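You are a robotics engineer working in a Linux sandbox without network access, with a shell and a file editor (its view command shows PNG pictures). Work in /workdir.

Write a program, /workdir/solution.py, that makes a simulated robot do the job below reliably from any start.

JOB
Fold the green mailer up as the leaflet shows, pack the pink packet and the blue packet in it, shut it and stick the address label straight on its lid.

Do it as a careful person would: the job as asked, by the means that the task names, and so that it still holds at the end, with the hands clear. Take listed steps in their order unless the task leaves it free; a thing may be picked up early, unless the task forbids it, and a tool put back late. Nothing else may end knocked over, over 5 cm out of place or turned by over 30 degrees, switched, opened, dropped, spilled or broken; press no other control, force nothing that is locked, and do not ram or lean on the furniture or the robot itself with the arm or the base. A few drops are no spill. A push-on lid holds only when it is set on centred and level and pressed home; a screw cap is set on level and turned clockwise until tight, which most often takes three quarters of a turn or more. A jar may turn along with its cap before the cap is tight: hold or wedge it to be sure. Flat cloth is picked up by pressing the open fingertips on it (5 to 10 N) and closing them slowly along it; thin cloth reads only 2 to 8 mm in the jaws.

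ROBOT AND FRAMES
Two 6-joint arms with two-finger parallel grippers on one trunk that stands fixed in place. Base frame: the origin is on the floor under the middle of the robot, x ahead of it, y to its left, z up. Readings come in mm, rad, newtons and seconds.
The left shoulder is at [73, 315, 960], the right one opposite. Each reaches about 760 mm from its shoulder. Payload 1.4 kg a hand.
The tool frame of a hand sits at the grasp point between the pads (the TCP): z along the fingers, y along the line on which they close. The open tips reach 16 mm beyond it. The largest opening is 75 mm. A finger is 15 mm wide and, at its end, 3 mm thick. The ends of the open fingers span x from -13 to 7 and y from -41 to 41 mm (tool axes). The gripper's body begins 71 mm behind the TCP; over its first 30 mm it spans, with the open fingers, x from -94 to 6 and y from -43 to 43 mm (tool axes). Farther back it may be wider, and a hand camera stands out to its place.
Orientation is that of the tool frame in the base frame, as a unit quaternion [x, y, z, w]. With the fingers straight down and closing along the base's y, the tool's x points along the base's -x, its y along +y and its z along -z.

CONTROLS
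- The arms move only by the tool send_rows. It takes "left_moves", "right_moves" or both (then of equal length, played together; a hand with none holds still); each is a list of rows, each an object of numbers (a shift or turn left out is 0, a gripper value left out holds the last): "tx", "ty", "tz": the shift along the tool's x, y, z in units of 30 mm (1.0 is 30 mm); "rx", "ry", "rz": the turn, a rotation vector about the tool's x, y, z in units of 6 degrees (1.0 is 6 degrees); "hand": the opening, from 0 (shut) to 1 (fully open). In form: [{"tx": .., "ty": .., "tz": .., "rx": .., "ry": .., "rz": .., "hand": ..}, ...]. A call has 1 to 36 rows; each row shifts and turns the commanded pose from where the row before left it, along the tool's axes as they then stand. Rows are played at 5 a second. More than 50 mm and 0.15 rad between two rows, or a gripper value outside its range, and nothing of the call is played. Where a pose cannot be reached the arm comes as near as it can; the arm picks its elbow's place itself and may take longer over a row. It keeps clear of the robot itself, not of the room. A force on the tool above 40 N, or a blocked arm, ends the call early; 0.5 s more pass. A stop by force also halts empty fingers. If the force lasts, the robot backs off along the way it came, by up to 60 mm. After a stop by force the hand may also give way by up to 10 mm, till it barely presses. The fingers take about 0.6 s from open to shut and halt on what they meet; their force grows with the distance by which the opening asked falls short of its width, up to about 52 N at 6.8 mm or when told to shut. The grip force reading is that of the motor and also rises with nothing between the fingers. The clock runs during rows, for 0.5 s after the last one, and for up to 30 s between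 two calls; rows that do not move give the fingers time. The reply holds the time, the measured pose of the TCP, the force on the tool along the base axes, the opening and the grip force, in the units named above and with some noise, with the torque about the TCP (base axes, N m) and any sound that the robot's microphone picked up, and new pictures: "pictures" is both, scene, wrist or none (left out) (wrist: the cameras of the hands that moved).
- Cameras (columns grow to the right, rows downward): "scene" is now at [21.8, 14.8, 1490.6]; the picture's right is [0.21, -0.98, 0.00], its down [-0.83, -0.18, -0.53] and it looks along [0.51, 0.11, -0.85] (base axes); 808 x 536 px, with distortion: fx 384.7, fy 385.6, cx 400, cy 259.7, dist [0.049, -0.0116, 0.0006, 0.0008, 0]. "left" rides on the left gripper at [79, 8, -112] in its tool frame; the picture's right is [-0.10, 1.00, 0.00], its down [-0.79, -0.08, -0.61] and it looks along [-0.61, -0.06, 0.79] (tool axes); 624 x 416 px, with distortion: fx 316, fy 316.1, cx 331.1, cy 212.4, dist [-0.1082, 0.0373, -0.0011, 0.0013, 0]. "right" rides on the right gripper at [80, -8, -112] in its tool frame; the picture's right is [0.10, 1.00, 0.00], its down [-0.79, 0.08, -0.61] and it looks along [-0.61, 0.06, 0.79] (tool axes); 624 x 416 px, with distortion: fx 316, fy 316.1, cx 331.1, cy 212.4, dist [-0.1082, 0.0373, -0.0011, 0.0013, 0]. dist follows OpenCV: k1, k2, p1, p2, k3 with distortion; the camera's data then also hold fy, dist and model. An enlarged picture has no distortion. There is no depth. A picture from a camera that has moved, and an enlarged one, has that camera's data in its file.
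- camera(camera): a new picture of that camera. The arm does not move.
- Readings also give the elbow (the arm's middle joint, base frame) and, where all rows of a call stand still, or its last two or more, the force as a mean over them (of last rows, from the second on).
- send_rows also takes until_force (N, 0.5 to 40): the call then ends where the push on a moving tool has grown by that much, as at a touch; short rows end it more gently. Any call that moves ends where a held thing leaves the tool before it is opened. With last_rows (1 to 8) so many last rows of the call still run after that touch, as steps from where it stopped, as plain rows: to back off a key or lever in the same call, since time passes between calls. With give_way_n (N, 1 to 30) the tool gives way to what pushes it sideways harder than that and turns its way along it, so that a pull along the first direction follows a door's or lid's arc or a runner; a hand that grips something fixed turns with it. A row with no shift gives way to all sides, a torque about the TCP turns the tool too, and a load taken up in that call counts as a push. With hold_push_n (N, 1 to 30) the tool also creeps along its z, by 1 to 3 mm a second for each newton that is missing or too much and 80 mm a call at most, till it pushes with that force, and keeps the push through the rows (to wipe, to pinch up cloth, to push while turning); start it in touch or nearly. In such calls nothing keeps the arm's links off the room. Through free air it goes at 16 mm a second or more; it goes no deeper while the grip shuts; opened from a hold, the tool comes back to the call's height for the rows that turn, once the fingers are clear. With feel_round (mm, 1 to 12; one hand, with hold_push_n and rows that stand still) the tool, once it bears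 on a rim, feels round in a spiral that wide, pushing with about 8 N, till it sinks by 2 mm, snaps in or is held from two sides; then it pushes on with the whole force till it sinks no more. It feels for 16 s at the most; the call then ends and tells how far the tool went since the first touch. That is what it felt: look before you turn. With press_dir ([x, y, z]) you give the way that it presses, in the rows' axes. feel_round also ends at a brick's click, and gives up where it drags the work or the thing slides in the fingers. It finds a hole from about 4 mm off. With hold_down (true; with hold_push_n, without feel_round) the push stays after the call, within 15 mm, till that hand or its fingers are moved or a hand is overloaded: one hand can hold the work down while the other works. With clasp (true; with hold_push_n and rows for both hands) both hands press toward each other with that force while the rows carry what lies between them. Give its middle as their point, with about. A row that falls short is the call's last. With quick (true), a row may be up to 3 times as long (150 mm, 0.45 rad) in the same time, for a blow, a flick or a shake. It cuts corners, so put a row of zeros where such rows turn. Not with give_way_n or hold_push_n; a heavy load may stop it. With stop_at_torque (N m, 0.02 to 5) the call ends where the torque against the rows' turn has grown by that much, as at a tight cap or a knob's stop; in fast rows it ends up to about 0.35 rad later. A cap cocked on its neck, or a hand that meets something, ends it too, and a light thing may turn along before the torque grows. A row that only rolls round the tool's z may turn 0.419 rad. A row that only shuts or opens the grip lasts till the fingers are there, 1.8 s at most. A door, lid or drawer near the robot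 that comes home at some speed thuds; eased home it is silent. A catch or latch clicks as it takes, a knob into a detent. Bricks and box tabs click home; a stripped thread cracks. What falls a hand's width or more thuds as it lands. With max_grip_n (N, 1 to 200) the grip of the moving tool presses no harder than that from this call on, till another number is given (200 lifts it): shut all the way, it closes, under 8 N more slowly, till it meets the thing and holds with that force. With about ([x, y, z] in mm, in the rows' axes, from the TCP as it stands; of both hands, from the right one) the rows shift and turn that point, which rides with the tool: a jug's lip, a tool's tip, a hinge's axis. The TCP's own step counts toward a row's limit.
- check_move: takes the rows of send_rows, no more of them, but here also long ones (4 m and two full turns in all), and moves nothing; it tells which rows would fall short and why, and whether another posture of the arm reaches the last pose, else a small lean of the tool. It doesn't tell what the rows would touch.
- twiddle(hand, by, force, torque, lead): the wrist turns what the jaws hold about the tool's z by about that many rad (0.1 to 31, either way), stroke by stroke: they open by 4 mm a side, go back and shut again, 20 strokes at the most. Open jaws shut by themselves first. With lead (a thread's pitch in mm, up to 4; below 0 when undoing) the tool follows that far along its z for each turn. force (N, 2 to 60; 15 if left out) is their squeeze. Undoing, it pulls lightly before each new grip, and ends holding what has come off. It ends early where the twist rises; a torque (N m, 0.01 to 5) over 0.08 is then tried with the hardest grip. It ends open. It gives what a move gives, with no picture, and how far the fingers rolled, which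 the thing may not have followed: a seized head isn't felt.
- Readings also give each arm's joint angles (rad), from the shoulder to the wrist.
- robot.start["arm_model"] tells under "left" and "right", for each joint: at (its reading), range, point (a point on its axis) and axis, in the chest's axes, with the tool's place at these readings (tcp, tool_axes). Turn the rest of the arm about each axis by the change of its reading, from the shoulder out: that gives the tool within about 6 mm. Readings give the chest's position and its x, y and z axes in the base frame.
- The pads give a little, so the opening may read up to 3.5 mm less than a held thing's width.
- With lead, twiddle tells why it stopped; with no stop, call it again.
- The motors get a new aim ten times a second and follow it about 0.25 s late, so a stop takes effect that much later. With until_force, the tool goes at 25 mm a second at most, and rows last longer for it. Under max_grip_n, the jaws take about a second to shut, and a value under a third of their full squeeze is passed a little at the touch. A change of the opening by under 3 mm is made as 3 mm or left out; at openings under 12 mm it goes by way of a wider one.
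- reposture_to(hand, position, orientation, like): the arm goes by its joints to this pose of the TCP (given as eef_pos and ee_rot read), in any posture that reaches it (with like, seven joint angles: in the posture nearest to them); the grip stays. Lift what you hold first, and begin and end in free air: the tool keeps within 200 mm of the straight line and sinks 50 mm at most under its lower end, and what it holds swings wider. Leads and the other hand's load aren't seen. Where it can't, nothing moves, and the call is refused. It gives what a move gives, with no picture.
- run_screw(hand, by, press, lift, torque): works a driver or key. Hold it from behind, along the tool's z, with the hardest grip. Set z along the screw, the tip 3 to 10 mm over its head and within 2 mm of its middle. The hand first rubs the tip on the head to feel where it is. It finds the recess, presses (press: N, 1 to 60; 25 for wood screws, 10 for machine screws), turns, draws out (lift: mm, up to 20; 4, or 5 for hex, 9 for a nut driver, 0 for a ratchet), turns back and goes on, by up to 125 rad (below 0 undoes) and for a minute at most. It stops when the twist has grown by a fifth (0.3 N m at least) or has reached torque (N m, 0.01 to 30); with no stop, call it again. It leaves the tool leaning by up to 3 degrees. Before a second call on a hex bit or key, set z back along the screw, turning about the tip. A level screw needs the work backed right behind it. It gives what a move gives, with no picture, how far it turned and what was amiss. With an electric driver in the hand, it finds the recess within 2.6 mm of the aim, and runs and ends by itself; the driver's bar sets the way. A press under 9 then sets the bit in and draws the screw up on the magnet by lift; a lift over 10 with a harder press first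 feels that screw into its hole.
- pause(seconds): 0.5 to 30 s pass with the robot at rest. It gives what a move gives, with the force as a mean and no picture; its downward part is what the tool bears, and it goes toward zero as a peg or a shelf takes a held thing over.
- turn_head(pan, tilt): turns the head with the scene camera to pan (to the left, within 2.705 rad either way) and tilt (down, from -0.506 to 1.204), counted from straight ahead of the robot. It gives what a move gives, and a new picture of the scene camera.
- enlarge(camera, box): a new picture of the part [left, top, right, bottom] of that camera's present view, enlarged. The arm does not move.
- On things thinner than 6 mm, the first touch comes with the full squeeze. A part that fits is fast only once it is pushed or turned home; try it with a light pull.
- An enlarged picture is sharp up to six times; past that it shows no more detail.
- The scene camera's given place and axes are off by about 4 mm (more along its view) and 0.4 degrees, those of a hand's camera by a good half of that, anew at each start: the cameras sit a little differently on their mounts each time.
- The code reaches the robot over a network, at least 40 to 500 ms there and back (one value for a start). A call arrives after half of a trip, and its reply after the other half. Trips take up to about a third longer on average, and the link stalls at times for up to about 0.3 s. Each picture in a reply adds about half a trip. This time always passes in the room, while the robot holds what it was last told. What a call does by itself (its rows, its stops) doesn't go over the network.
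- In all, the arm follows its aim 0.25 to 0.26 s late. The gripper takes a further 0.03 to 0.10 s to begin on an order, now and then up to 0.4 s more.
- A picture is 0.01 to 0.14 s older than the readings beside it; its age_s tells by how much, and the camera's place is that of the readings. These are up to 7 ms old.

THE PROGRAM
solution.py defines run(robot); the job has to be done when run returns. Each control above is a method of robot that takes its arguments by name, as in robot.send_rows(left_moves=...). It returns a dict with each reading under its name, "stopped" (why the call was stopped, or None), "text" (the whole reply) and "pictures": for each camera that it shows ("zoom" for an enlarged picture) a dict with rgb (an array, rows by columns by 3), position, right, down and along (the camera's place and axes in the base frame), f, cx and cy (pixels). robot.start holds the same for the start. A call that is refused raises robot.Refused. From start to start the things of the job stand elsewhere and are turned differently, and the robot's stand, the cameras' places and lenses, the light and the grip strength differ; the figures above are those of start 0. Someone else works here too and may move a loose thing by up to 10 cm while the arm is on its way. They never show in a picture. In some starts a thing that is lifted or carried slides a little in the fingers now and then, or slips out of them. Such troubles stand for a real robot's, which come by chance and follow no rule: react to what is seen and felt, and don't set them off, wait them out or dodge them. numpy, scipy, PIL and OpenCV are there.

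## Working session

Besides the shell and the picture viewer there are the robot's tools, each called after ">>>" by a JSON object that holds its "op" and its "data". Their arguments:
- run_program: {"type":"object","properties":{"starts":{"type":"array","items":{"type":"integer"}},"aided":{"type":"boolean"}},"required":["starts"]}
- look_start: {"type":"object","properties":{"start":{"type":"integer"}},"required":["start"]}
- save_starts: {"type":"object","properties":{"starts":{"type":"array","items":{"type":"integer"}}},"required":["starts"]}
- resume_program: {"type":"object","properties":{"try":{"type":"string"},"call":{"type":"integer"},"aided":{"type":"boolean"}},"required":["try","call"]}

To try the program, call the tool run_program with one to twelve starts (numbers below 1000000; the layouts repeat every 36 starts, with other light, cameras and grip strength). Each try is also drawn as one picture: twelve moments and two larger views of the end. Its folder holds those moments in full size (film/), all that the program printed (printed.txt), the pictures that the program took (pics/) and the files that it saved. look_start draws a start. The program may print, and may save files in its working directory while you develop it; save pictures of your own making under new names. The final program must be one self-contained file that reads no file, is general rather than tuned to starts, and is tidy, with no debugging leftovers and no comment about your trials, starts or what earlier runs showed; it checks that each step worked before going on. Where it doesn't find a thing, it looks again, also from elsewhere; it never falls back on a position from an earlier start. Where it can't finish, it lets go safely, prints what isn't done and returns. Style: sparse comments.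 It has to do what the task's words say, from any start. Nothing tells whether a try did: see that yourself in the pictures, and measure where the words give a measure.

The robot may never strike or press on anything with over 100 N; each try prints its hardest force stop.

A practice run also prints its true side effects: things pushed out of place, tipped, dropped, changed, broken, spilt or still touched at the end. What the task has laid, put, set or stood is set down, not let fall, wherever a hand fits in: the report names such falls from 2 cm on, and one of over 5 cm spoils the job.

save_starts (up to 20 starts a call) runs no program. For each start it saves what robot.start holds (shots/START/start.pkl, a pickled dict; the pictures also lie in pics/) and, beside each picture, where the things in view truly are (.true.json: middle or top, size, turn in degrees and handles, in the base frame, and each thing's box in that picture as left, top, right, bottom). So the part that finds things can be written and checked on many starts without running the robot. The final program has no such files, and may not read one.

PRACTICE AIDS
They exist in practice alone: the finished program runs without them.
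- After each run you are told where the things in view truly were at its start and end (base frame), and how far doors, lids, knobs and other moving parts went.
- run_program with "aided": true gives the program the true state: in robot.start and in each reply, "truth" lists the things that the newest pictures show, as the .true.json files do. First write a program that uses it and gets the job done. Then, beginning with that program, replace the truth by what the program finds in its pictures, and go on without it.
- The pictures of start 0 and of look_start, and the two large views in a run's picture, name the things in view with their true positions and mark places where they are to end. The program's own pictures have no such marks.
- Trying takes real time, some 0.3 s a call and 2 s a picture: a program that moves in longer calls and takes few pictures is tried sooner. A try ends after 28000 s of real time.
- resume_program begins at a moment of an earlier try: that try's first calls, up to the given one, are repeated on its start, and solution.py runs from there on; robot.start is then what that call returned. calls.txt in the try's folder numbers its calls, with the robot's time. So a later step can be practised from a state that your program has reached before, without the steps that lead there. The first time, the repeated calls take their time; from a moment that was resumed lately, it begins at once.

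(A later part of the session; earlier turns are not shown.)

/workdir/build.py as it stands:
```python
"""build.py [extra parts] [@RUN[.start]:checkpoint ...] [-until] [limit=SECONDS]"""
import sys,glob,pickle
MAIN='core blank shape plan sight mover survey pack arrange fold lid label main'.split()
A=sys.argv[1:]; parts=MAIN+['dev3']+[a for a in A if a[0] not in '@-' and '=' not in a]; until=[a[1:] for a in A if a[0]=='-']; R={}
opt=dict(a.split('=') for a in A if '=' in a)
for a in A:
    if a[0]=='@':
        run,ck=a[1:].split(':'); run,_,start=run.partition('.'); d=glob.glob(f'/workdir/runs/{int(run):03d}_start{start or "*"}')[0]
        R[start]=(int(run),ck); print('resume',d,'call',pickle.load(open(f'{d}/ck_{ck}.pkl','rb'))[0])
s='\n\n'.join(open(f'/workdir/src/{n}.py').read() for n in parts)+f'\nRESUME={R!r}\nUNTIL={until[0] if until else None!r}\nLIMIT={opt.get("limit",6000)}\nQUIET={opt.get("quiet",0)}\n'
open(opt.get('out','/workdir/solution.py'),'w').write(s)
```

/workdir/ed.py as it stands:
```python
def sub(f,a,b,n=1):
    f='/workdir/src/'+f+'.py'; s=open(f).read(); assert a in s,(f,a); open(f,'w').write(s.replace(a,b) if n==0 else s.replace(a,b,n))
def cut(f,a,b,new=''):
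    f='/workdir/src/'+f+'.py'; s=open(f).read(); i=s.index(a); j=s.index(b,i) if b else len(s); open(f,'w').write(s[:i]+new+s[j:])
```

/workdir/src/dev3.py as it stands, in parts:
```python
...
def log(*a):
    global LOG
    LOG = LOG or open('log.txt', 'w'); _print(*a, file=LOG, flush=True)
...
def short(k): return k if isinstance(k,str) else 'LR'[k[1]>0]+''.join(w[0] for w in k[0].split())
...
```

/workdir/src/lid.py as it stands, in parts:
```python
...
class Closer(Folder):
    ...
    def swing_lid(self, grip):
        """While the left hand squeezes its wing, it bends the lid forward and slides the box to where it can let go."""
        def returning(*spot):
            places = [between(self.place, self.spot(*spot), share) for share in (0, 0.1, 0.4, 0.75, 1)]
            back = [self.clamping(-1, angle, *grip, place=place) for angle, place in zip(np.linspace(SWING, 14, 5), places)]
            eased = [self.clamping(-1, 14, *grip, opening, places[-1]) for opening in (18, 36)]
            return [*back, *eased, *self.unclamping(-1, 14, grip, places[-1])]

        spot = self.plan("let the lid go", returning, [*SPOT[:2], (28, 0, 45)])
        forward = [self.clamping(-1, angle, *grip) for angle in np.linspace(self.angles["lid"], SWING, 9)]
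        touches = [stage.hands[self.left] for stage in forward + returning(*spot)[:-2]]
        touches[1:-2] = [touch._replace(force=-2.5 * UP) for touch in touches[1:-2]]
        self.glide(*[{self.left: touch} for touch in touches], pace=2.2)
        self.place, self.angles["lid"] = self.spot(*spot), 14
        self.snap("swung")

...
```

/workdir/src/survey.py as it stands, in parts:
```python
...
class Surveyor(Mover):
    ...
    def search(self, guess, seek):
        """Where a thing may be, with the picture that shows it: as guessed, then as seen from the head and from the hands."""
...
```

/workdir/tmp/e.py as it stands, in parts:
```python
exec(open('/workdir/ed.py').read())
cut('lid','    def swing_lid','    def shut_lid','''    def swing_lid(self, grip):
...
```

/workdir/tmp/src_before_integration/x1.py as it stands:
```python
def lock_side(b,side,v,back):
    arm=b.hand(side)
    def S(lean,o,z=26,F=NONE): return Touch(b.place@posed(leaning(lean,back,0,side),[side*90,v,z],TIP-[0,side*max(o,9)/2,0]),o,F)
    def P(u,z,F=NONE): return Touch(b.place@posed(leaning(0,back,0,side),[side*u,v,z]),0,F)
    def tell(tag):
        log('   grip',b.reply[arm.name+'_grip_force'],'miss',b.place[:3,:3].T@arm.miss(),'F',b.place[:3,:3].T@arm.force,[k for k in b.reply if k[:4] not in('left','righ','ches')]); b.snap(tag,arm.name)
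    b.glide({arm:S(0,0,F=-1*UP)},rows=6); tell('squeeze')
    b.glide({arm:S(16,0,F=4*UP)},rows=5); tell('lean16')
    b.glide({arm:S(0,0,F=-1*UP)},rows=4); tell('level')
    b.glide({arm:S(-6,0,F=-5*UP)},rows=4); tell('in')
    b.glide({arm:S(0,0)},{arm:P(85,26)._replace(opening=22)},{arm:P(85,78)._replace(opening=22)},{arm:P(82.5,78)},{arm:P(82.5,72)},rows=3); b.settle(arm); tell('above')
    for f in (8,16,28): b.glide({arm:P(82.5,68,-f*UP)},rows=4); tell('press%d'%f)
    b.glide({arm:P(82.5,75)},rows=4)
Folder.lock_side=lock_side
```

```bash
cd /workdir && cat src/x1.py; cat src/dev3.py; diff <(sed -n '1,2400p' runs/096_start98/solution.py) runs/097_start98/solution.py | grep -v "^[<>] *$" | cut -c1-200 | head -120
```

```text
STEPSNAP=1
import os, pickle, sys, io, zlib, time, glob, traceback
np.set_printoptions(precision=1, suppress=True, linewidth=190)
QUIET=0; STEPSNAP=0; LOG=None; DRY=False; T0=time.time(); NSNAP=[0]; TRUTH={}
def log(*a):
    global LOG
    LOG = LOG or open('log.txt', 'w'); _print(*a, file=LOG, flush=True)
_print=print
NAMES={'front wall':'front','back wall':'back','lid':'lid','tuck flap':'tuck'}
for _w,_s in(('right',1),('left',-1)):
    for _a,_b in(('front ear',)*2,('back ear',)*2,('lid wing','wing'),('outer wall','outer'),('wall top','top'),('inner wall','inner')): NAMES[f'{_w} {_a}']=(_b,_s)
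def short(k): return k if isinstance(k,str) else 'LR'[k[1]>0]+''.join(w[0] for w in k[0].split())
def true_angles(): return {v:TRUTH['green mailer '+k]['now'] for k,v in NAMES.items() if 'green mailer '+k in TRUTH}
def where(n):
    t=TRUTH.get(n); return f"{[round(c) for c in t['centre']]} {t['yaw']:.0f}"+(f" tilt {t['tilt']}" if t.get('tilt') else '') if t else '-'
def mine(T): return f"{[round(c) for c in T[:3,3]]} {heading(T):.0f}"
def told(est=None):
    o=[]
    for k,v in sorted(true_angles().items(),key=lambda kv:short(kv[0])):
        off=est is not None and abs(est[k]-v)>3.5
        if off or abs(v)>1.5 and abs(v-90)>3: o.append('%s=%.0f'%(short(k),v)+('(%.0f)'%est[k] if off else ''))
    return ' '.join(o)
def save(tag,rgb,pts=()):
    im=np.nan_to_num(rgb)[:,:,::-1].astype(np.uint8).copy()
    for p in pts: cv2.circle(im,tuple(int(round(k)) for k in p),1,(0,0,255))
    cv2.imwrite(f's{NSNAP[0]:03d}_{tag}.jpg',im); NSNAP[0]+=1; return 's%03d'%(NSNAP[0]-1)
def snap(b,tag,cam='scene'):
    if QUIET and tag not in('failed','done'): return
    if cam=='scene':
        x,y=b.wide.project(apply(b.place,[0,20,50])); r=b.robot.enlarge(camera=cam,box=[int(x-150),int(y-110),int(x+150),int(y+90)]); cam='zoom'
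    else: r=b.robot.camera(camera=cam)
    log('*',save(tag,r['pictures'][cam]['rgb']),tag,where('green mailer'),told(),'open',[a.opening for a in b.arms]); return r
def trace(b,arm,t,miss,extra): log('    ',arm.name[0],'miss',miss,'F',t.axes@t.force,'extra',extra[:t.free],'read',-t.axes@arm.force); STEPSNAP and b.snap('g',arm.name)
def worst(make,settings,room):
    w={}
    for i,st in enumerate(make(*settings)):
        for k,v in margins(st,room).items():
            if v<float(os.environ.get("SHOW",6)) and v<w.get(k,(99,))[0]: w[k]=(round(v),i)
    return w
def planned(b,what,make,s):
    if not len(s): return
    w=worst(make,s,b.room); log('  plan',what,np.array(s).round().astype(int).tolist(),w); b.drawn(what,make(*s))
    for a in b.arms:
        m,i=w.get(a.name+' joints',(9,0))
        if m<0: log('    joints',a.name,np.round(a.solve(make(*s)[i].hands[a].pose),2).tolist())
class Until(BaseException): pass
def noted(b,what,*a):
    if what=='route':
        if a[1]>12: log('  route',a[0].name,'%.0f'%a[1],[int(i) for i in a[2]])
    elif what=='rest':
        d=gap(a[0].read,a[0].links(a[0].aim)[0])
        if d[0]>8 or d[1]>0.03: log('  REST OFF',a[0].name,'%.0f %.1f'%(d[0],np.degrees(d[1])))
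    elif what in('find','hover'):
        n,v,T,sc=a; k=n.split()[0]; log(' ',what,save(what,v.rgb,v.project(apply(T,Shape(SOLIDS[k],pitch=8).points))),n,mine(T),'%.2f'%sc,'true',where('address label' if k=='label' else k+' packet'))
    elif what in('look','glance'):
        v,F=a; log(' ',what,save(what,v.rgb,v.project(contour(v.eye,F.place,F.angles)[0])),F.agreed,F.missed,mine(F.place),'true',where('green mailer'),told(F.angles))
    elif what=='sighting':
        v,F=a; d=gap(F.place,b.place); log('     sight',save(what,v.rgb,v.project(contour(v.eye,F.place,F.angles)[0])),F.agreed,F.missed,'%.1f %.1f'%(d[0],np.degrees(d[1])))
    elif what=='adjusted': r=a[0][len(b.errors):].reshape(-1,6); log('  adjusted max %.1f'%np.abs(b.errors).max(),'rms',np.sqrt((r**2).mean(1)))
    elif what=='course': log('  course',[(round(c),[bearings(p).round().astype(int).tolist() for p in ps]) for c,_,ps in sorted(a[0],key=lambda f:f[0])][:1])
    elif what=='failed': log('FAILED',a[0]); b.snap('failed')
    elif what=='step':
        b.nstep=getattr(b,'nstep',-1)+1; checkpoint(b,a[0])
        if UNTIL and UNTIL in a[0]: raise Until
    else: log(' ',what,*[np.round(x) if not isinstance(x,str) else x for x in a])
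Mover.snap=snap; Mover.trace=trace; Mover.planned=planned; Mover.noted=noted; Mover.drawn=lambda *a:None
_take=Body.take
def take(self,reply):
    odd=[l for l in reply['text'].split('\n') if not l.startswith(('t:','left_','right_','chest','head pan','taken','stops so far')) and not('joints allow' in l and '[0.0, 0.0]' not in l and '[0.0, -0.0]' not in l) and 'times;' not in l]
    if odd and reply.get('t'): log('!!',reply.get('t'),' | '.join(odd)[:300])
    return _take(self,reply)
Body.take=take
class Counted:
    def __init__(self,robot,n=0): self._r,self._n=robot,n; self.start,self.Refused=robot.start,robot.Refused
    def __getattr__(self,name):
        f=getattr(self._r,name)
        def call(**k):
            if os.path.exists('/workdir/tmp/STOP') or time.time()-T0>LIMIT: raise Until
            self._n+=1; r=f(**k)
            if r.get('pictures') and r.get('truth'): TRUTH.clear(); TRUTH.update({t['name']:t for t in r['truth']})
            return r
        return call
class _P(pickle.Pickler):
    def persistent_id(self,o):
        if isinstance(o,Counted): return 'robot'
        if isinstance(o,type) and globals().get(o.__name__) is o and o.__module__ in(Body.__module__,Touch.__module__): return o.__name__
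def checkpoint(b,name):
    f=io.BytesIO(); keep=b.reply,b.wide.rgb; b.reply={k:v for k,v in b.reply.items() if k!='pictures'}; b.seen=None; b.wide.rgb=np.zeros(b.wide.rgb.shape,bool)
    _P(f).dump(b); b.reply,b.wide.rgb=keep
    pickle.dump((b.robot._n,zlib.compress(f.getvalue())),open(f'ck_{b.nstep}.pkl','wb'))
    log('==',b.nstep,name,'| call',b.robot._n,'t',b.reply.get('t'),'real %.0f cpu %.0f'%(time.time()-T0,time.process_time()))
def restore(robot,path):
    n,blob=pickle.load(open(path,'rb')); robot=Counted(robot,n)
    class U(pickle.Unpickler):
        def persistent_load(self,k): return robot if k=='robot' else globals()[k]
    b=U(io.BytesIO(zlib.decompress(blob))).load(); b.nstep-=1; b.tries=Counter(); b.cramped=Counter(); b.furnish(); return b
def fix(b): pass
def run(robot):
    globals().update(print=lambda *a:None,T0=time.time())
    try:
        if RESUME:
            S=os.getcwd().split('start')[1]; r,k=RESUME.get(S) or RESUME['']; b=restore(robot,glob.glob(f'/workdir/runs/{r:03d}_start{S}/ck_{k}.pkl')[0]); fix(b)
        else: b=Worker(Counted(robot))
        b.work(); log('DONE t',b.reply.get('t'),'real %.0f cpu %.0f'%(time.time()-T0,time.process_time())); b.snap('done'); log(*[n+' '+where(n) for n in('address label','pink packet','blue packet')])
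    except Until: log('UNTIL')
    except Failed as e: log('GAVE UP',e)
    except Exception: log('CRASH',traceback.format_exc()[-1500:])
    if not DRY: robot.turn_head(pan=2.5,tilt=0)
281c281
<     def parted(self, paths, grips, leads):
---
>     def parted(self, paths, grips, leads, pace):
290c290
<             parts = math.ceil(max(1, *swings, *(max(d / 36, turn / 0.11) for d, turn in sizes)))
---
>             parts = math.ceil(max(1, *swings, *(max(d / 36, turn / 0.11) for d, turn in sizes)) / pace)
298c298
<     def play(self, paths, grips=None, leads=None, **options):
---
>     def play(self, paths, grips=None, leads=None, pace=1, **options):
300c300
<         steps = self.parted(paths, grips or {}, leads or {})
---
>         steps = self.parted(paths, grips or {}, leads or {}, pace)
304c304
<             reply = self.take(self.robot.send_rows(**moves, **options))
---
>             reply = self.take(self.robot.send_rows(**moves, quick=pace > 1, **options))
314c314
<                 return self.play(*({arm: parts[k] for arm, parts in rest.items()} for k in range(3)), **options)
---
>                 return self.play(*({arm: parts[k] for arm, parts in rest.items()} for k in range(3)), pace, **options)
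634c634
<         count, index = cv2.connectedComponents(mask.astype(np.uint8), connectivity=4)
---
>         _, index = cv2.connectedComponents(mask.astype(np.uint8), connectivity=4)
644c644
<         self.correction, self.pose = correction, correction @ frame(axes, picture["position"])
---
>         self.pose = correction @ frame(axes, picture["position"])
674a675,677
>     def pixel_size(self, points):
>         return (points - self.eye) @ self.pose[:3, 2] / self.focus[0]
676,677c679,680
<         """How far along each normal the green ends, sought within `reach` pixels, and a pixel's size there."""
<         pixel = (points - self.eye) @ self.pose[:3, 2] / self.focus[0]
---
>         """How far along each normal the green ends, sought within `reach` steps, and the length of a step there."""
>         pixel = np.maximum(self.pixel_size(points), 0.8)
786c789
<     stray = (view.green & ~view.covered(card_solids(place, angles))).sum() * pixel.mean() ** 2 / 100
---
>     stray = (view.green & ~view.covered(card_solids(place, angles))).sum() * view.pixel_size(points).mean() ** 2 / 100
946c949
<     def glide(self, *steps, step=15.0, rows=1, **options):
---
>     def glide(self, *steps, step=15.0, rows=1, pace=1, **options):
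954c957
<             n = max(rows, *(math.ceil(max(d / step, a / 0.1, jaws / 6)) for d, a in sizes))
---
>             n = max(rows, *(math.ceil(max(d / step, a / 0.1, jaws / 6) / pace) for d, a in sizes))
962c965
<         if not self.play(paths, grips, leads, **options):
---
>         if not self.play(paths, grips, leads, pace, **options):
1109a1113
>                 self.rest(arm)
1111d1114
<             self.rest(arm)
1312c1315
<         def touches(side, taken, laid, pitch, *settings):
---
>         def touches(taken, laid, pitch, *settings):
1320c1323
<             return [self.stage({self.hand(side): touch}) for touch in touches(side, *settings)]
---
>             return [self.stage({self.hand(side): touch}) for touch in touches(*settings)]
1323c1326
<             side, taken, laid = way
---
>             side, *turns = way
1325c1328
<             return sum(abs(self.hand(side).solve(t.pose)[5]) for t in touches(*way, 0, *middle)[1::3]) + 3 * (side * start[1, 3] > 0)
---
>             return sum(abs(self.hand(side).solve(t.pose)[5]) for t in touches(*turns, 0, *middle)[1::3]) + 3 * (side * start[1, 3] > 0)
1334c1337
<         arm, (above, around, *held, opened, clear) = self.hand(settings[0]), touches(*settings)
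---
>         arm, (above, around, *held, opened, clear) = self.hand(settings[0]), touches(*settings[1:])
1439c1442
<         taken, corner = thinned(np.concatenate([*swept, work]), 10), inverse(self.table)
---
>         taken = thinned(np.concatenate([*swept, work]), 10)
1934a1938,1940
> SWING = 52
2020c2026
<         """Fold a creased wing right onto the lid, so that it will stay past the square. The left hand also bends the lid forward."""
---
>         """Fold a creased wing right onto the lid, so briefly that it will stay just past the square."""
2029c2035
<             return [*pushes, self.clamping(side, lid if side > 0 else 45, *grip)]
---
>             return [*pushes, self.clamping(side, lid if side > 0 else SWING, *grip)]
2035,2037c2041,2043
<         self.hold(arm, 1, 0)
<         self.glide(self.clamping(side, lid, *grip).hands, rows=2)
<         if not 4 < arm.opening < 12:
---
>         self.glide(self.clamping(side, lid, *grip, 30).hands, rows=3)
>         self.snap("half")
>         if not 20 < arm.opening < 36:
2039,2041c2045,2049
<         self.angles["wing", side] = 100
<         self.wings_in.add(side)
<         if side < 0:
---
>         self.angles["wing", side] = 95
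>         if side > 0:
>             self.glide(self.clamping(side, lid, *grip).hands, rows=3)
>             self.hold(arm, 3)
>         else:
2043a2052
>             self.snap("alone")
2044a2054
>         self.wings_in.add(side)
2050,2051c2060,2072
<         left, angles = self.left, np.linspace(self.angles["lid"], 45, 12)
<         self.glide(*[{left: self.clamping(-1, angle, *grip).hands[left]._replace(force=-2.5 * UP)} for angle in angles])
```

```bash
cd /workdir && grep -n "def hold" -A10 src/core.py; grep -n "max_grip" src/{core,mover,survey,pack,arrange,fold,lid,label,main}.py | cut -c1-170; python3 build.py x1 @96.98:21 "-take the label" limit=330
```

```text
328:    def hold(self, arm, rows=1, grip=None, **options):
329-        return self.play({arm: [arm.aim] * rows}, {arm: grip}, **options)
330-
331-    def settle(self, *arms, tolerance=1.0, tries=4):
332-        """Work the joints against their friction until the free hands stand where they were sent."""
333-        for _ in range(tries):
334-            late = [a for a in arms if gap(a.true_pose(a.q), a.goal)[0] > tolerance]
335-            if not late:
336-                break
337-            for arm in late:
338-                miss = arm.aim - arm.q
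src/pack.py:73:        self.hold(arm, 1, 0, max_grip_n=6)
src/pack.py:88:        self.glide({arm: clear}, step=10, max_grip_n=200)
src/arrange.py:170:        self.hold(arm, 1, 0, max_grip_n=200)
src/fold.py:57:        self.hold(arm, 3, 0, max_grip_n=14)
src/fold.py:65:        self.glide(spanning(24, -1, -45, 6, 0, *way), spanning(10, -1, -52, 55, 0, *way), rows=3, max_grip_n=200)
src/fold.py:334:        self.hold(arm, 3, 0, max_grip_n=9)
src/fold.py:343:        self.glide({arm: backed(self.seating(side, 0, 20), 75 * UP)}, max_grip_n=200)
src/label.py:49:            self.glide({right: taken}, rolled, {right: lifted[right]._replace(force=pull * UP)}, lifted, rows=5, max_grip_n=200)
resume /workdir/runs/096_start98 call 632
```

>>> {"op": "resume_program", "data": {"try": "096_start98", "call": 632, "aided": true}}

```text
start 98: the program ran to its end; ended at 1309 s after 93 calls; force stops 0; side effects: none; picture: runs/098_start98/film.png
truly, at the start (base frame, mm): green mailer middle [477.0, -65.0, 741.0], turned -118.0 degrees; pink packet middle [556.0, 313.0, 749.0], turned 113.0 degrees; green mailer inside top [481.0, -67.0, 743.0], turned -118.0 degrees; blue packet middle [649.0, 197.0, 749.0], turned -134.0 degrees; address label middle [544.0, -396.0, 815.0], turned -82.0 degrees; green mailer right front ear middle [346.0, -121.0, 741.0], turned to -0.0 degrees (shut 90.0, open 0.0); green mailer right wall top middle [404.0, -202.0, 741.0], turned to 0.0 degrees (shut 90.0, open 0.0); green mailer right outer wall middle [421.0, -171.0, 741.0], turned to -0.0 degrees (shut 90.0, open 0.0); green mailer right inner wall middle [388.0, -232.0, 741.0], turned to 0.0 degrees (shut 90.0, open 0.0); green mailer right back ear middle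 [503.0, -206.0, 741.0], turned to 0.0 degrees (shut 90.0, open 0.0); green mailer left front ear middle [452.0, 75.0, 741.0], turned to -0.0 degrees (shut 90.0, open 0.0); green mailer front wall middle [398.0, -23.0, 741.0], turned to 0.0 degrees (shut 90.0, open 0.0); green mailer back wall middle [557.0, -108.0, 741.0], turned to -0.0 degrees (shut 90.0, open 0.0); green mailer right lid wing middle [589.0, -239.0, 741.0], turned to 0.0 degrees (shut 90.0, open 0.0); green mailer left outer wall middle [534.0, 40.0, 741.0], turned to -0.0 degrees (shut 90.0, open 0.0); green mailer left wall top middle [551.0, 71.0, 741.0], turned to 0.0 degrees (shut 90.0, open 0.0)
truly, at the end (base frame, mm): green mailer middle [434.0, -6.0, 741.0], turned -74.0 degrees; pink packet middle [446.0, -36.0, 752.0], turned -166.0 degrees; green mailer inside top [438.0, -5.0, 743.0], turned -74.0 degrees; blue packet middle [424.0, 21.0, 752.0], turned -168.0 degrees; address label middle [544.0, -396.0, 815.0], turned -82.0 degrees; teal swab middle [514.0, -557.0, 755.0], turned -4.0 degrees; label feeder middle [581.0, -391.0, 777.0], turned -82.0 degrees; teal swab middle [513.0, -582.0, 755.0], turned -4.0 degrees; oil stained swab middle [511.0, -607.0, 755.0], turned -4.0 degrees; teal swab middle [509.0, -632.0, 755.0], turned -4.0 degrees; swab rest middle [509.0, -632.0, 747.0], turned -94.0 degrees; teal swab middle [507.0, -656.0, 755.0], turned -4.0 degrees; green mailer left wall top middle [410.0, 75.0, 805.0], turned to 90.1 degrees (shut 90.0, open 0.0); green mailer right wall top middle [458.0, -88.0, 804.0], turned to 91.1 degrees (shut 90.0, open 0.0); green mailer right front ear middle [426.0, -97.0, 772.0], turned to 89.5 degrees (shut 90.0, open 0.0)
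truly, parts that move: green mailer right front ear turns from 90 (shut) to 0 (open) degrees: -0 at the start, -0 to 89.5 on the way, 89.5 at the end; green mailer right wall top turns from 90 (shut) to 0 (open) degrees: 0 at the start, 0 to 91.1 on the way, 91.1 at the end; green mailer right outer wall turns from 90 (shut) to 0 (open) degrees: -0 at the start, -0 to 89.6 on the way, 89.6 at the end; green mailer right inner wall turns from 90 (shut) to 0 (open) degrees: 0 at the start, 0 to 88.3 on the way, 88.3 at the end; green mailer right back ear turns from 90 (shut) to 0 (open) degrees: 0 at the start, 0 to 0 on the way, 0 at the end; green mailer left front ear turns from 90 (shut) to 0 (open) degrees: -0 at the start, -0 to 89.5 on the way, 89.5 at the end; green mailer front wall turns from 90 (shut) to 0 (open) degrees: 0 at the start, 0 to 90.1 on the way, 89.3 at the end; green mailer back wall turns from 90 (shut) to 0 (open) degrees: -0 at the start, -0 to 91.2 on the way, 91.1 at the end
```

```bash
cd /workdir && cut -c1-150 runs/098_start98/log.txt | sed -n 4,70p
```

```text
  glance s001 213 14 [401, -189, 740] -87 true [405, -185, 742] -88 lid=-34
* s002 pushed [406, -185, 741] -88 Lw=132 lid=-32 tuck=57 open [63.6, 2.0]
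* s003 half [406, -185, 741] -88 Lw=141 lid=-35 tuck=57 open [27.7, 2.0]
* s004 alone [407, -188, 742] -88 Lw=137 lid=-34 tuck=57 open [29.2, 0.0]
  plan let the lid go [34, 11, 14] {}
* s005 swung [446, -1, 741] -75 Lw=115 lid=10 tuck=57 open [36.3, 0.0]
  look s006 315 9 [441, -6, 740] -75 true [445, -3, 741] -75 Lw=97
== 22 tuck the lid in | call 659 t 1241.2 real 152 cpu 2
  plan shut the lid [19, 20, -26, 63, 18, 43] {}
  glance s007 276 11 [441, -6, 740] -75 true [445, -3, 741] -75 Lw=97 lid=9
  glance s008 266 9 [439, -7, 740] -75 true [443, -3, 741] -75 Lw=97 lid=9
     r miss [-1.2 -0.8 -0.2] F [0. 0. 0.] extra [-0.1 -0.1] read [ 0.5 -1.2  0.8]
* s009 g [443, -3, 741] -75 Lw=97 lid=10 tuck=57 open [0.0, 49.5]
     r miss [-1.2 -0.8  0.9] F [0.3 0.5 0. ] extra [-0.3 -0.2] read [ 2.4  3.  -1.2]
* s010 g [443, -3, 741] -75 Lw=97 lid=22 tuck=61 open [0.0, 49.5]
     r miss [-0.6 -1.1  0.4] F [0.5 0.7 0. ] extra [-0.4 -0.3] read [-0.3  1.8 -0. ]
* s011 g [443, -3, 741] -75 Lw=97 lid=33 tuck=63 open [0.0, 49.5]
     r miss [0.4 1.2 1.1] F [0.9 0.5 0. ] extra [-0.3 -0.2] read [-0.6  3.4 -1. ]
* s012 g [443, -3, 741] -75 Lw=97 lid=42 tuck=70 open [0.0, 49.5]
     r miss [1.6 1.4 2.1] F [1.5 0.3 0. ] extra [ 0.2 -0. ] read [ 2.2  1.1 -0.3]
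* s013 g [443, -3, 741] -75 Lw=97 lid=44 tuck=78 open [0.0, 49.5]
     r miss [ 0.7 -0.1  2. ] F [1.5 0.3 0. ] extra [ 0.5 -0. ] read [ 1.6  0.9 -1.4]
* s014 g [443, -3, 741] -75 Lw=97 lid=45 tuck=78 open [0.0, 49.5]
* s015 tuck [436, -5, 741] -74 Lw=97 lid=46 tuck=96 open [0.0, 49.5]
     r miss [-8.   5.5  2.8] F [1.5 3.5 0. ] extra [-1.] read [-0.4  5.5 -0.3]
* s016 g [436, -5, 741] -74 Lw=97 lid=51 tuck=116 open [0.0, 49.9]
     r miss [-5.7  5.6  3.2] F [1.5 3.5 0. ] extra [-1.8] read [ 0.4  3.1 -1.4]
* s017 g [436, -5, 741] -74 Lw=97 lid=50 tuck=116 open [0.0, 49.9]
     r miss [-1.2  5.9  2.8] F [1.5 3.5 0. ] extra [-1.9] read [ 1.2  4.  -0.1]
* s018 g [436, -5, 741] -74 Lw=97 lid=47 tuck=116 open [0.0, 49.9]
     r miss [1.6 5.7 4.6] F [2.2 3.6 0. ] extra [-1.7] read [3.  4.3 0.8]
* s019 g [436, -6, 741] -74 Lw=97 lid=51 tuck=116 open [0.0, 49.9]
     r miss [-1.6  4.4  6.9] F [3.  3.7 0. ] extra [-2.] read [1.9 2.7 1.1]
* s020 g [436, -6, 741] -73 Lw=97 lid=58 tuck=116 open [0.0, 49.9]
     r miss [-1.6  4.9  7.6] F [3.4 3.6 0. ] extra [-2.2] read [2.  3.8 0.8]
* s021 g [436, -7, 741] -72 Lw=97 lid=63 tuck=116 open [0.0, 49.9]
     r miss [-1.3  4.2  8. ] F [3.4 3.6 0. ] extra [-2.5] read [2.9 3.5 0.7]
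* s022 g [436, -6, 742] -72 Lw=97 lid=66 tuck=116 open [0.0, 49.9]
* s023 tuck [436, -6, 741] -72 Lw=97 lid=66 tuck=116 open [0.0, 49.9]
* s024 free [433, -7, 741] -74 Lw=97 lid=85 tuck=94 open [0.0, 71.8]
     r miss [-4.7 -2.6  3.4] F [ 4.  -0.4 -0. ] extra [-0.9 -0. ] read [ 3.3  0.3 -0.5]
* s025 g [433, -7, 741] -74 Lw=97 lid=86 open [0.0, 71.8]
     r miss [-5.8 -2.1  3.7] F [ 4.  -0.4 -0. ] extra [-2.1  0.2] read [ 2.1  0.6 -0.9]
* s026 g [433, -7, 741] -74 Lw=97 open [0.0, 71.8]
     r miss [-6.7 -2.8  4. ] F [ 4.  -0.4 -0. ] extra [-3.4  0.3] read [ 1.1 -0.9  0.3]
* s027 g [433, -7, 741] -74 Lw=97 open [0.0, 71.8]
     r miss [-0.7 -2.6  3.4] F [ 4.  -0.1 -0. ] extra [-3.4 -0.1] read [ 3.   0.5 -0.2]
* s028 g [433, -7, 741] -74 Lw=97 open [0.0, 71.8]
     r miss [-1.3 -2.8  3.9] F [ 4.  -0.1 -0. ] extra [-3.5 -0.4] read [ 2.4 -0.7  0. ]
* s029 g [433, -7, 741] -74 Lw=97 open [0.0, 71.4]
     r miss [-1.9 -2.3  4.9] F [ 4.  -0.1 -0. ] extra [-3.8 -0.6] read [ 2.2 -3.1 -0.4]
* s030 g [433, -7, 741] -74 Lw=97 open [0.0, 71.4]
     r miss [-1.6  0.5  4.2] F [ 4.  -0.1 -0. ] extra [-4.2 -0.4] read [ 0.4 -1.1  0.5]
* s031 g [434, -6, 741] -74 Lw=97 open [0.0, 71.8]
* s032 pressed [434, -6, 741] -74 Lw=97 open [0.0, 71.8]
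  home [-1.  3.  3.] [ 0.  0. 11.]
  look s033 287 5 [430, -10, 740] -73 true [434, -6, 741] -74 
== 23 take the label | call 724 t 1305.5 real 285 cpu 4
UNTIL
```

```bash
cd /workdir; cat > tmp/wingstat.py <<'E'
import glob,re,sys
for f in sorted(glob.glob('runs/%s_start*/log.txt'%sys.argv[1])):
    L=open(f).read().split('\n')
    o=[]
    for i,l in enumerate(L):
        if l.startswith('==') and 'tuck the lid in' in l:
            o=[re.findall(r'[LR]w=[\d.]+',m) for m in L[i-1:i+4] if 'true' in m][-1:]
            t=re.search(r'call (\d+) t ([\d.]+)',l)
            break
    last=[re.findall(r'[LR]w=[\d.]+',m) for m in L if 'done' in m]
    print(f[5:-8],o,last)
E
python3 tmp/wingstat.py '09[1-6]' | awk '{printf "%s | ", $0; if(NR%2==0) print ""}' | tr -d "'[]"
```

```text
091_start37 Lw=103, Rw=94 Rw=94 | 091_start38 Lw=103, Rw=101 Lw=103 | 
091_start39   | 091_start41 Lw=103, Rw=94  | 
091_start42 Lw=103, Rw=94 Rw=94 | 091_start45 Lw=103, Rw=93  | 
091_start46 Lw=103, Rw=94 Rw=94 | 091_start62 Lw=103, Rw=94 Rw=94 | 
091_start63 Lw=103, Rw=101  | 091_start65 Lw=103, Rw=94 Rw=94 | 
091_start66 Lw=103, Rw=94  | 091_start83   | 
092_start119 Lw=103, Rw=94 Rw=94 | 092_start40 Lw=103, Rw=94 Rw=94 | 
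092_start43 Lw=103, Rw=94 Rw=94 | 092_start44 Lw=103 Rw=94 | 
092_start48 Lw=103, Rw=93 Rw=93 | 092_start49 Lw=103, Rw=94 Rw=94 | 
092_start50 Lw=103, Rw=95 Rw=95 | 092_start54 Lw=103, Rw=93  | 
092_start56   | 092_start67 Lw=103, Rw=95  | 
092_start69 Lw=103, Rw=94  | 092_start75 Lw=103, Rw=94 Rw=94 | 
094_start56   | 095_start36 Lw=103, Rw=93 Rw=93 | 
095_start51 Lw=103, Rw=95  | 095_start52 Lw=103, Rw=95 Rw=95 | 
095_start53 Lw=103, Rw=94 Rw=94 | 095_start55 Lw=103, Rw=94 Rw=94 | 
095_start57   | 095_start58 Lw=103, Rw=94 Rw=94 | 
095_start59 Lw=103, Rw=93 Rw=93 | 095_start60 Lw=103 Lw=103 | 
095_start64 Lw=103, Rw=95 Rw=95 | 095_start70 Lw=103, Rw=93 Rw=93 | 
095_start71 Lw=103, Rw=94  | 096_start101 Lw=103, Rw=93 Rw=93 | 
096_start102 Lw=103, Rw=95  | 096_start104 Lw=103, Rw=93 Rw=93 | 
096_start241 Lw=103  | 096_start73 Lw=103, Rw=95 Rw=95 | 
096_start74 Lw=103, Rw=94 Lw=103 | 096_start77 Lw=103, Rw=94  | 
096_start78 Lw=103, Rw=93 Rw=93 | 096_start81 Lw=103, Rw=94 Rw=94 | 
096_start82 Lw=103, Rw=95 Rw=95 | 096_start98 Lw=103  | 
096_start99 Lw=103, Rw=95 Rw=95 | 
```

```bash
cd /workdir && python3 - <<'E'
exec(open('/workdir/ed.py').read())
sub('lid','''for stage in forward + returning(*spot)[:-2]]''','''for stage in forward + 8 * forward[-1:] + returning(*spot)[:-2]]''')
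sub('dev3',"""o.append('%s=%.0f'%(short(k),v)""","""o.append(('%s=%.1f' if k[0]=='wing' else '%s=%.0f')%(short(k),v)""")
E
python3 build.py @96.98:21 "-take the label" limit=330
```

```text
resume /workdir/runs/096_start98 call 632
```

>>> {"op": "resume_program", "data": {"try": "096_start98", "call": 632, "aided": true}}

```text
start 98: the program ran to its end; ended at 1308 s after 71 calls; force stops 0; side effects: none; picture: runs/099_start98/film.png
truly, at the start (base frame, mm): green mailer middle [477.0, -65.0, 741.0], turned -118.0 degrees; pink packet middle [556.0, 313.0, 749.0], turned 113.0 degrees; green mailer inside top [481.0, -67.0, 743.0], turned -118.0 degrees; blue packet middle [649.0, 197.0, 749.0], turned -134.0 degrees; address label middle [544.0, -396.0, 815.0], turned -82.0 degrees; green mailer right front ear middle [346.0, -121.0, 741.0], turned to -0.0 degrees (shut 90.0, open 0.0); green mailer right wall top middle [404.0, -202.0, 741.0], turned to 0.0 degrees (shut 90.0, open 0.0); green mailer right outer wall middle [421.0, -171.0, 741.0], turned to -0.0 degrees (shut 90.0, open 0.0); green mailer right inner wall middle [388.0, -232.0, 741.0], turned to 0.0 degrees (shut 90.0, open 0.0); green mailer right back ear middle [503.0, -206.0, 741.0], turned to 0.0 degrees (shut 90.0, open 0.0); green mailer left front ear middle [452.0, 75.0, 741.0], turned to -0.0 degrees (shut 90.0, open 0.0); green mailer front wall middle [398.0, -23.0, 741.0], turned to 0.0 degrees (shut 90.0, open 0.0); green mailer back wall middle [557.0, -108.0, 741.0], turned to -0.0 degrees (shut 90.0, open 0.0); green mailer right lid wing middle [589.0, -239.0, 741.0], turned to 0.0 degrees (shut 90.0, open 0.0); green mailer left outer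 wall middle [534.0, 40.0, 741.0], turned to -0.0 degrees (shut 90.0, open 0.0); green mailer left wall top middle [551.0, 71.0, 741.0], turned to 0.0 degrees (shut 90.0, open 0.0)
truly, at the end (base frame, mm): green mailer middle [436.0, -7.0, 741.0], turned -76.0 degrees; pink packet middle [448.0, -41.0, 752.0], turned -166.0 degrees; green mailer inside top [440.0, -6.0, 743.0], turned -76.0 degrees; blue packet middle [427.0, 18.0, 752.0], turned -168.0 degrees; address label middle [544.0, -396.0, 815.0], turned -82.0 degrees; teal swab middle [514.0, -557.0, 755.0], turned -4.0 degrees; label feeder middle [581.0, -391.0, 777.0], turned -82.0 degrees; teal swab middle [513.0, -582.0, 755.0], turned -4.0 degrees; oil stained swab middle [511.0, -607.0, 755.0], turned -4.0 degrees; teal swab middle [509.0, -632.0, 755.0], turned -4.0 degrees; swab rest middle [509.0, -632.0, 747.0], turned -94.0 degrees; teal swab middle [507.0, -656.0, 755.0], turned -4.0 degrees; green mailer left wall top middle [416.0, 76.0, 805.0], turned to 90.1 degrees (shut 90.0, open 0.0); green mailer right wall top middle [457.0, -89.0, 804.0], turned to 91.1 degrees (shut 90.0, open 0.0); green mailer right front ear middle [425.0, -97.0, 772.0], turned to 89.5 degrees (shut 90.0, open 0.0)
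truly, parts that move: green mailer right front ear turns from 90 (shut) to 0 (open) degrees: -0 at the start, -0 to 89.5 on the way, 89.5 at the end; green mailer right wall top turns from 90 (shut) to 0 (open) degrees: 0 at the start, 0 to 91.1 on the way, 91.1 at the end; green mailer right outer wall turns from 90 (shut) to 0 (open) degrees: -0 at the start, -0 to 89.6 on the way, 89.6 at the end; green mailer right inner wall turns from 90 (shut) to 0 (open) degrees: 0 at the start, 0 to 88.3 on the way, 88.3 at the end; green mailer right back ear turns from 90 (shut) to 0 (open) degrees: 0 at the start, 0 to 0 on the way, 0 at the end; green mailer left front ear turns from 90 (shut) to 0 (open) degrees: -0 at the start, -0 to 89.5 on the way, 89.5 at the end; green mailer front wall turns from 90 (shut) to 0 (open) degrees: 0 at the start, 0 to 90.1 on the way, 89.3 at the end; green mailer back wall turns from 90 (shut) to 0 (open) degrees: -0 at the start, -0 to 91.2 on the way, 91.1 at the end
```

```bash
cd /workdir && cut -c1-150 runs/099_start98/log.txt | sed -n 4,50p
```

```text
  glance s001 213 14 [401, -189, 740] -87 true [405, -185, 742] -88 lid=-34
* s002 pushed [406, -185, 741] -88 Lw=131.9 lid=-32 tuck=57 open [63.6, 2.0]
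* s003 half [406, -185, 742] -88 Lw=141.2 lid=-35 tuck=57 open [27.7, 2.0]
* s004 alone [407, -187, 742] -88 Lw=137.8 lid=-34 tuck=57 open [28.9, 0.0]
  plan let the lid go [34, 11, 14] {}
* s005 swung [446, -1, 741] -77 Lw=115.5 lid=12 tuck=57 open [36.3, 0.0]
  look s006 320 12 [442, -5, 740] -76 true [446, -2, 741] -77 Lw=99.7
== 22 tuck the lid in | call 659 t 1242.8 real 137 cpu 2
  plan shut the lid [17, 18, -26, 53, 18, 90] {}
  glance s007 286 10 [442, -5, 740] -76 true [446, -2, 741] -77 Lw=99.7 lid=11
  glance s008 263 10 [441, -5, 740] -76 true [446, -2, 741] -76 Lw=99.6 lid=12
     r miss [-0.8  0.4 -0.9] F [0. 0. 0.] extra [-0.2  0.2] read [1.  0.5 0. ]
     r miss [-2.6 -1.2  0.2] F [ 0.3  0.3 -0. ] extra [-0.6  0.1] read [ 0.6  1.7 -0.5]
     r miss [-1.3 -2.9  0.3] F [ 0.5  0.7 -0. ] extra [-0.7 -0.2] read [-0.  -0.4 -0.6]
     r miss [1.1 0.5 0.3] F [ 0.8  0.5 -0. ] extra [-0.4 -0.2] read [ 0.7  2.8 -1.3]
     r miss [2.7 2.  1.3] F [1.4 0.3 0. ] extra [ 0.5 -0. ] read [2.3 1.8 0. ]
     r miss [1.1 0.3 1.5] F [1.4 0.3 0. ] extra [0.9 0. ] read [ 1.9  0.6 -0.5]
* s009 tuck [440, -4, 741] -75 Lw=99.5 lid=47 open [0.0, 49.5]
     r miss [-6.   3.6  2.3] F [1.5 3.4 0. ] extra [-0.8] read [-0.6  6.4  1.1]
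     r miss [-4.   3.9  2.2] F [1.5 3.4 0. ] extra [-1.3] read [ 1.9  1.4 -1.8]
     r miss [-3.6  3.9  3.5] F [1.5 3.4 0. ] extra [-1.8] read [-0.7  4.5  0.7]
     r miss [1.5 3.7 3.3] F [2.2 3.5 0. ] extra [-1.6] read [ 2.9  2.6 -0.5]
     r miss [0.9 3.3 4.4] F [3.  3.6 0. ] extra [-1.4] read [2.4 4.5 0.3]
     r miss [-1.9  3.8  5.3] F [3.4 3.6 0. ] extra [-1.8] read [3.2 4.  0.8]
     r miss [-1.5  3.8  6. ] F [3.4 3.6 0. ] extra [-2.] read [2.7 3.3 1.2]
* s010 tuck [440, -4, 741] -75 Lw=99.5 lid=66 tuck=115 open [0.0, 49.9]
* s011 free [436, -7, 741] -76 Lw=99.5 lid=85 tuck=94 open [0.0, 71.8]
     r miss [-4.2 -2.1  3. ] F [ 4.  -0.4 -0. ] extra [-0.8  0. ] read [ 3.5  0.1 -0.5]
     r miss [-4.4 -1.6  2.8] F [ 4.  -0.4 -0. ] extra [-1.7  0.1] read [ 1.9  0.2 -0.9]
     r miss [-5.6 -1.8  3.5] F [ 4.  -0.4 -0. ] extra [-2.9  0.3] read [ 1.6  1.6 -1.2]
     r miss [-1.3 -1.5  3.8] F [ 4.  -0.1 -0. ] extra [-3.1  0.2] read [ 2.5 -0.2  0.6]
* s012 pressed [436, -7, 741] -76 Lw=99.5 open [0.0, 71.8]
  home [2. 4. 3.] [-1. -1. 12.]
  look s013 281 11 [432, -10, 740] -76 true [436, -7, 741] -76 
== 23 take the label | call 702 t 1304.4 real 246 cpu 3
UNTIL
```

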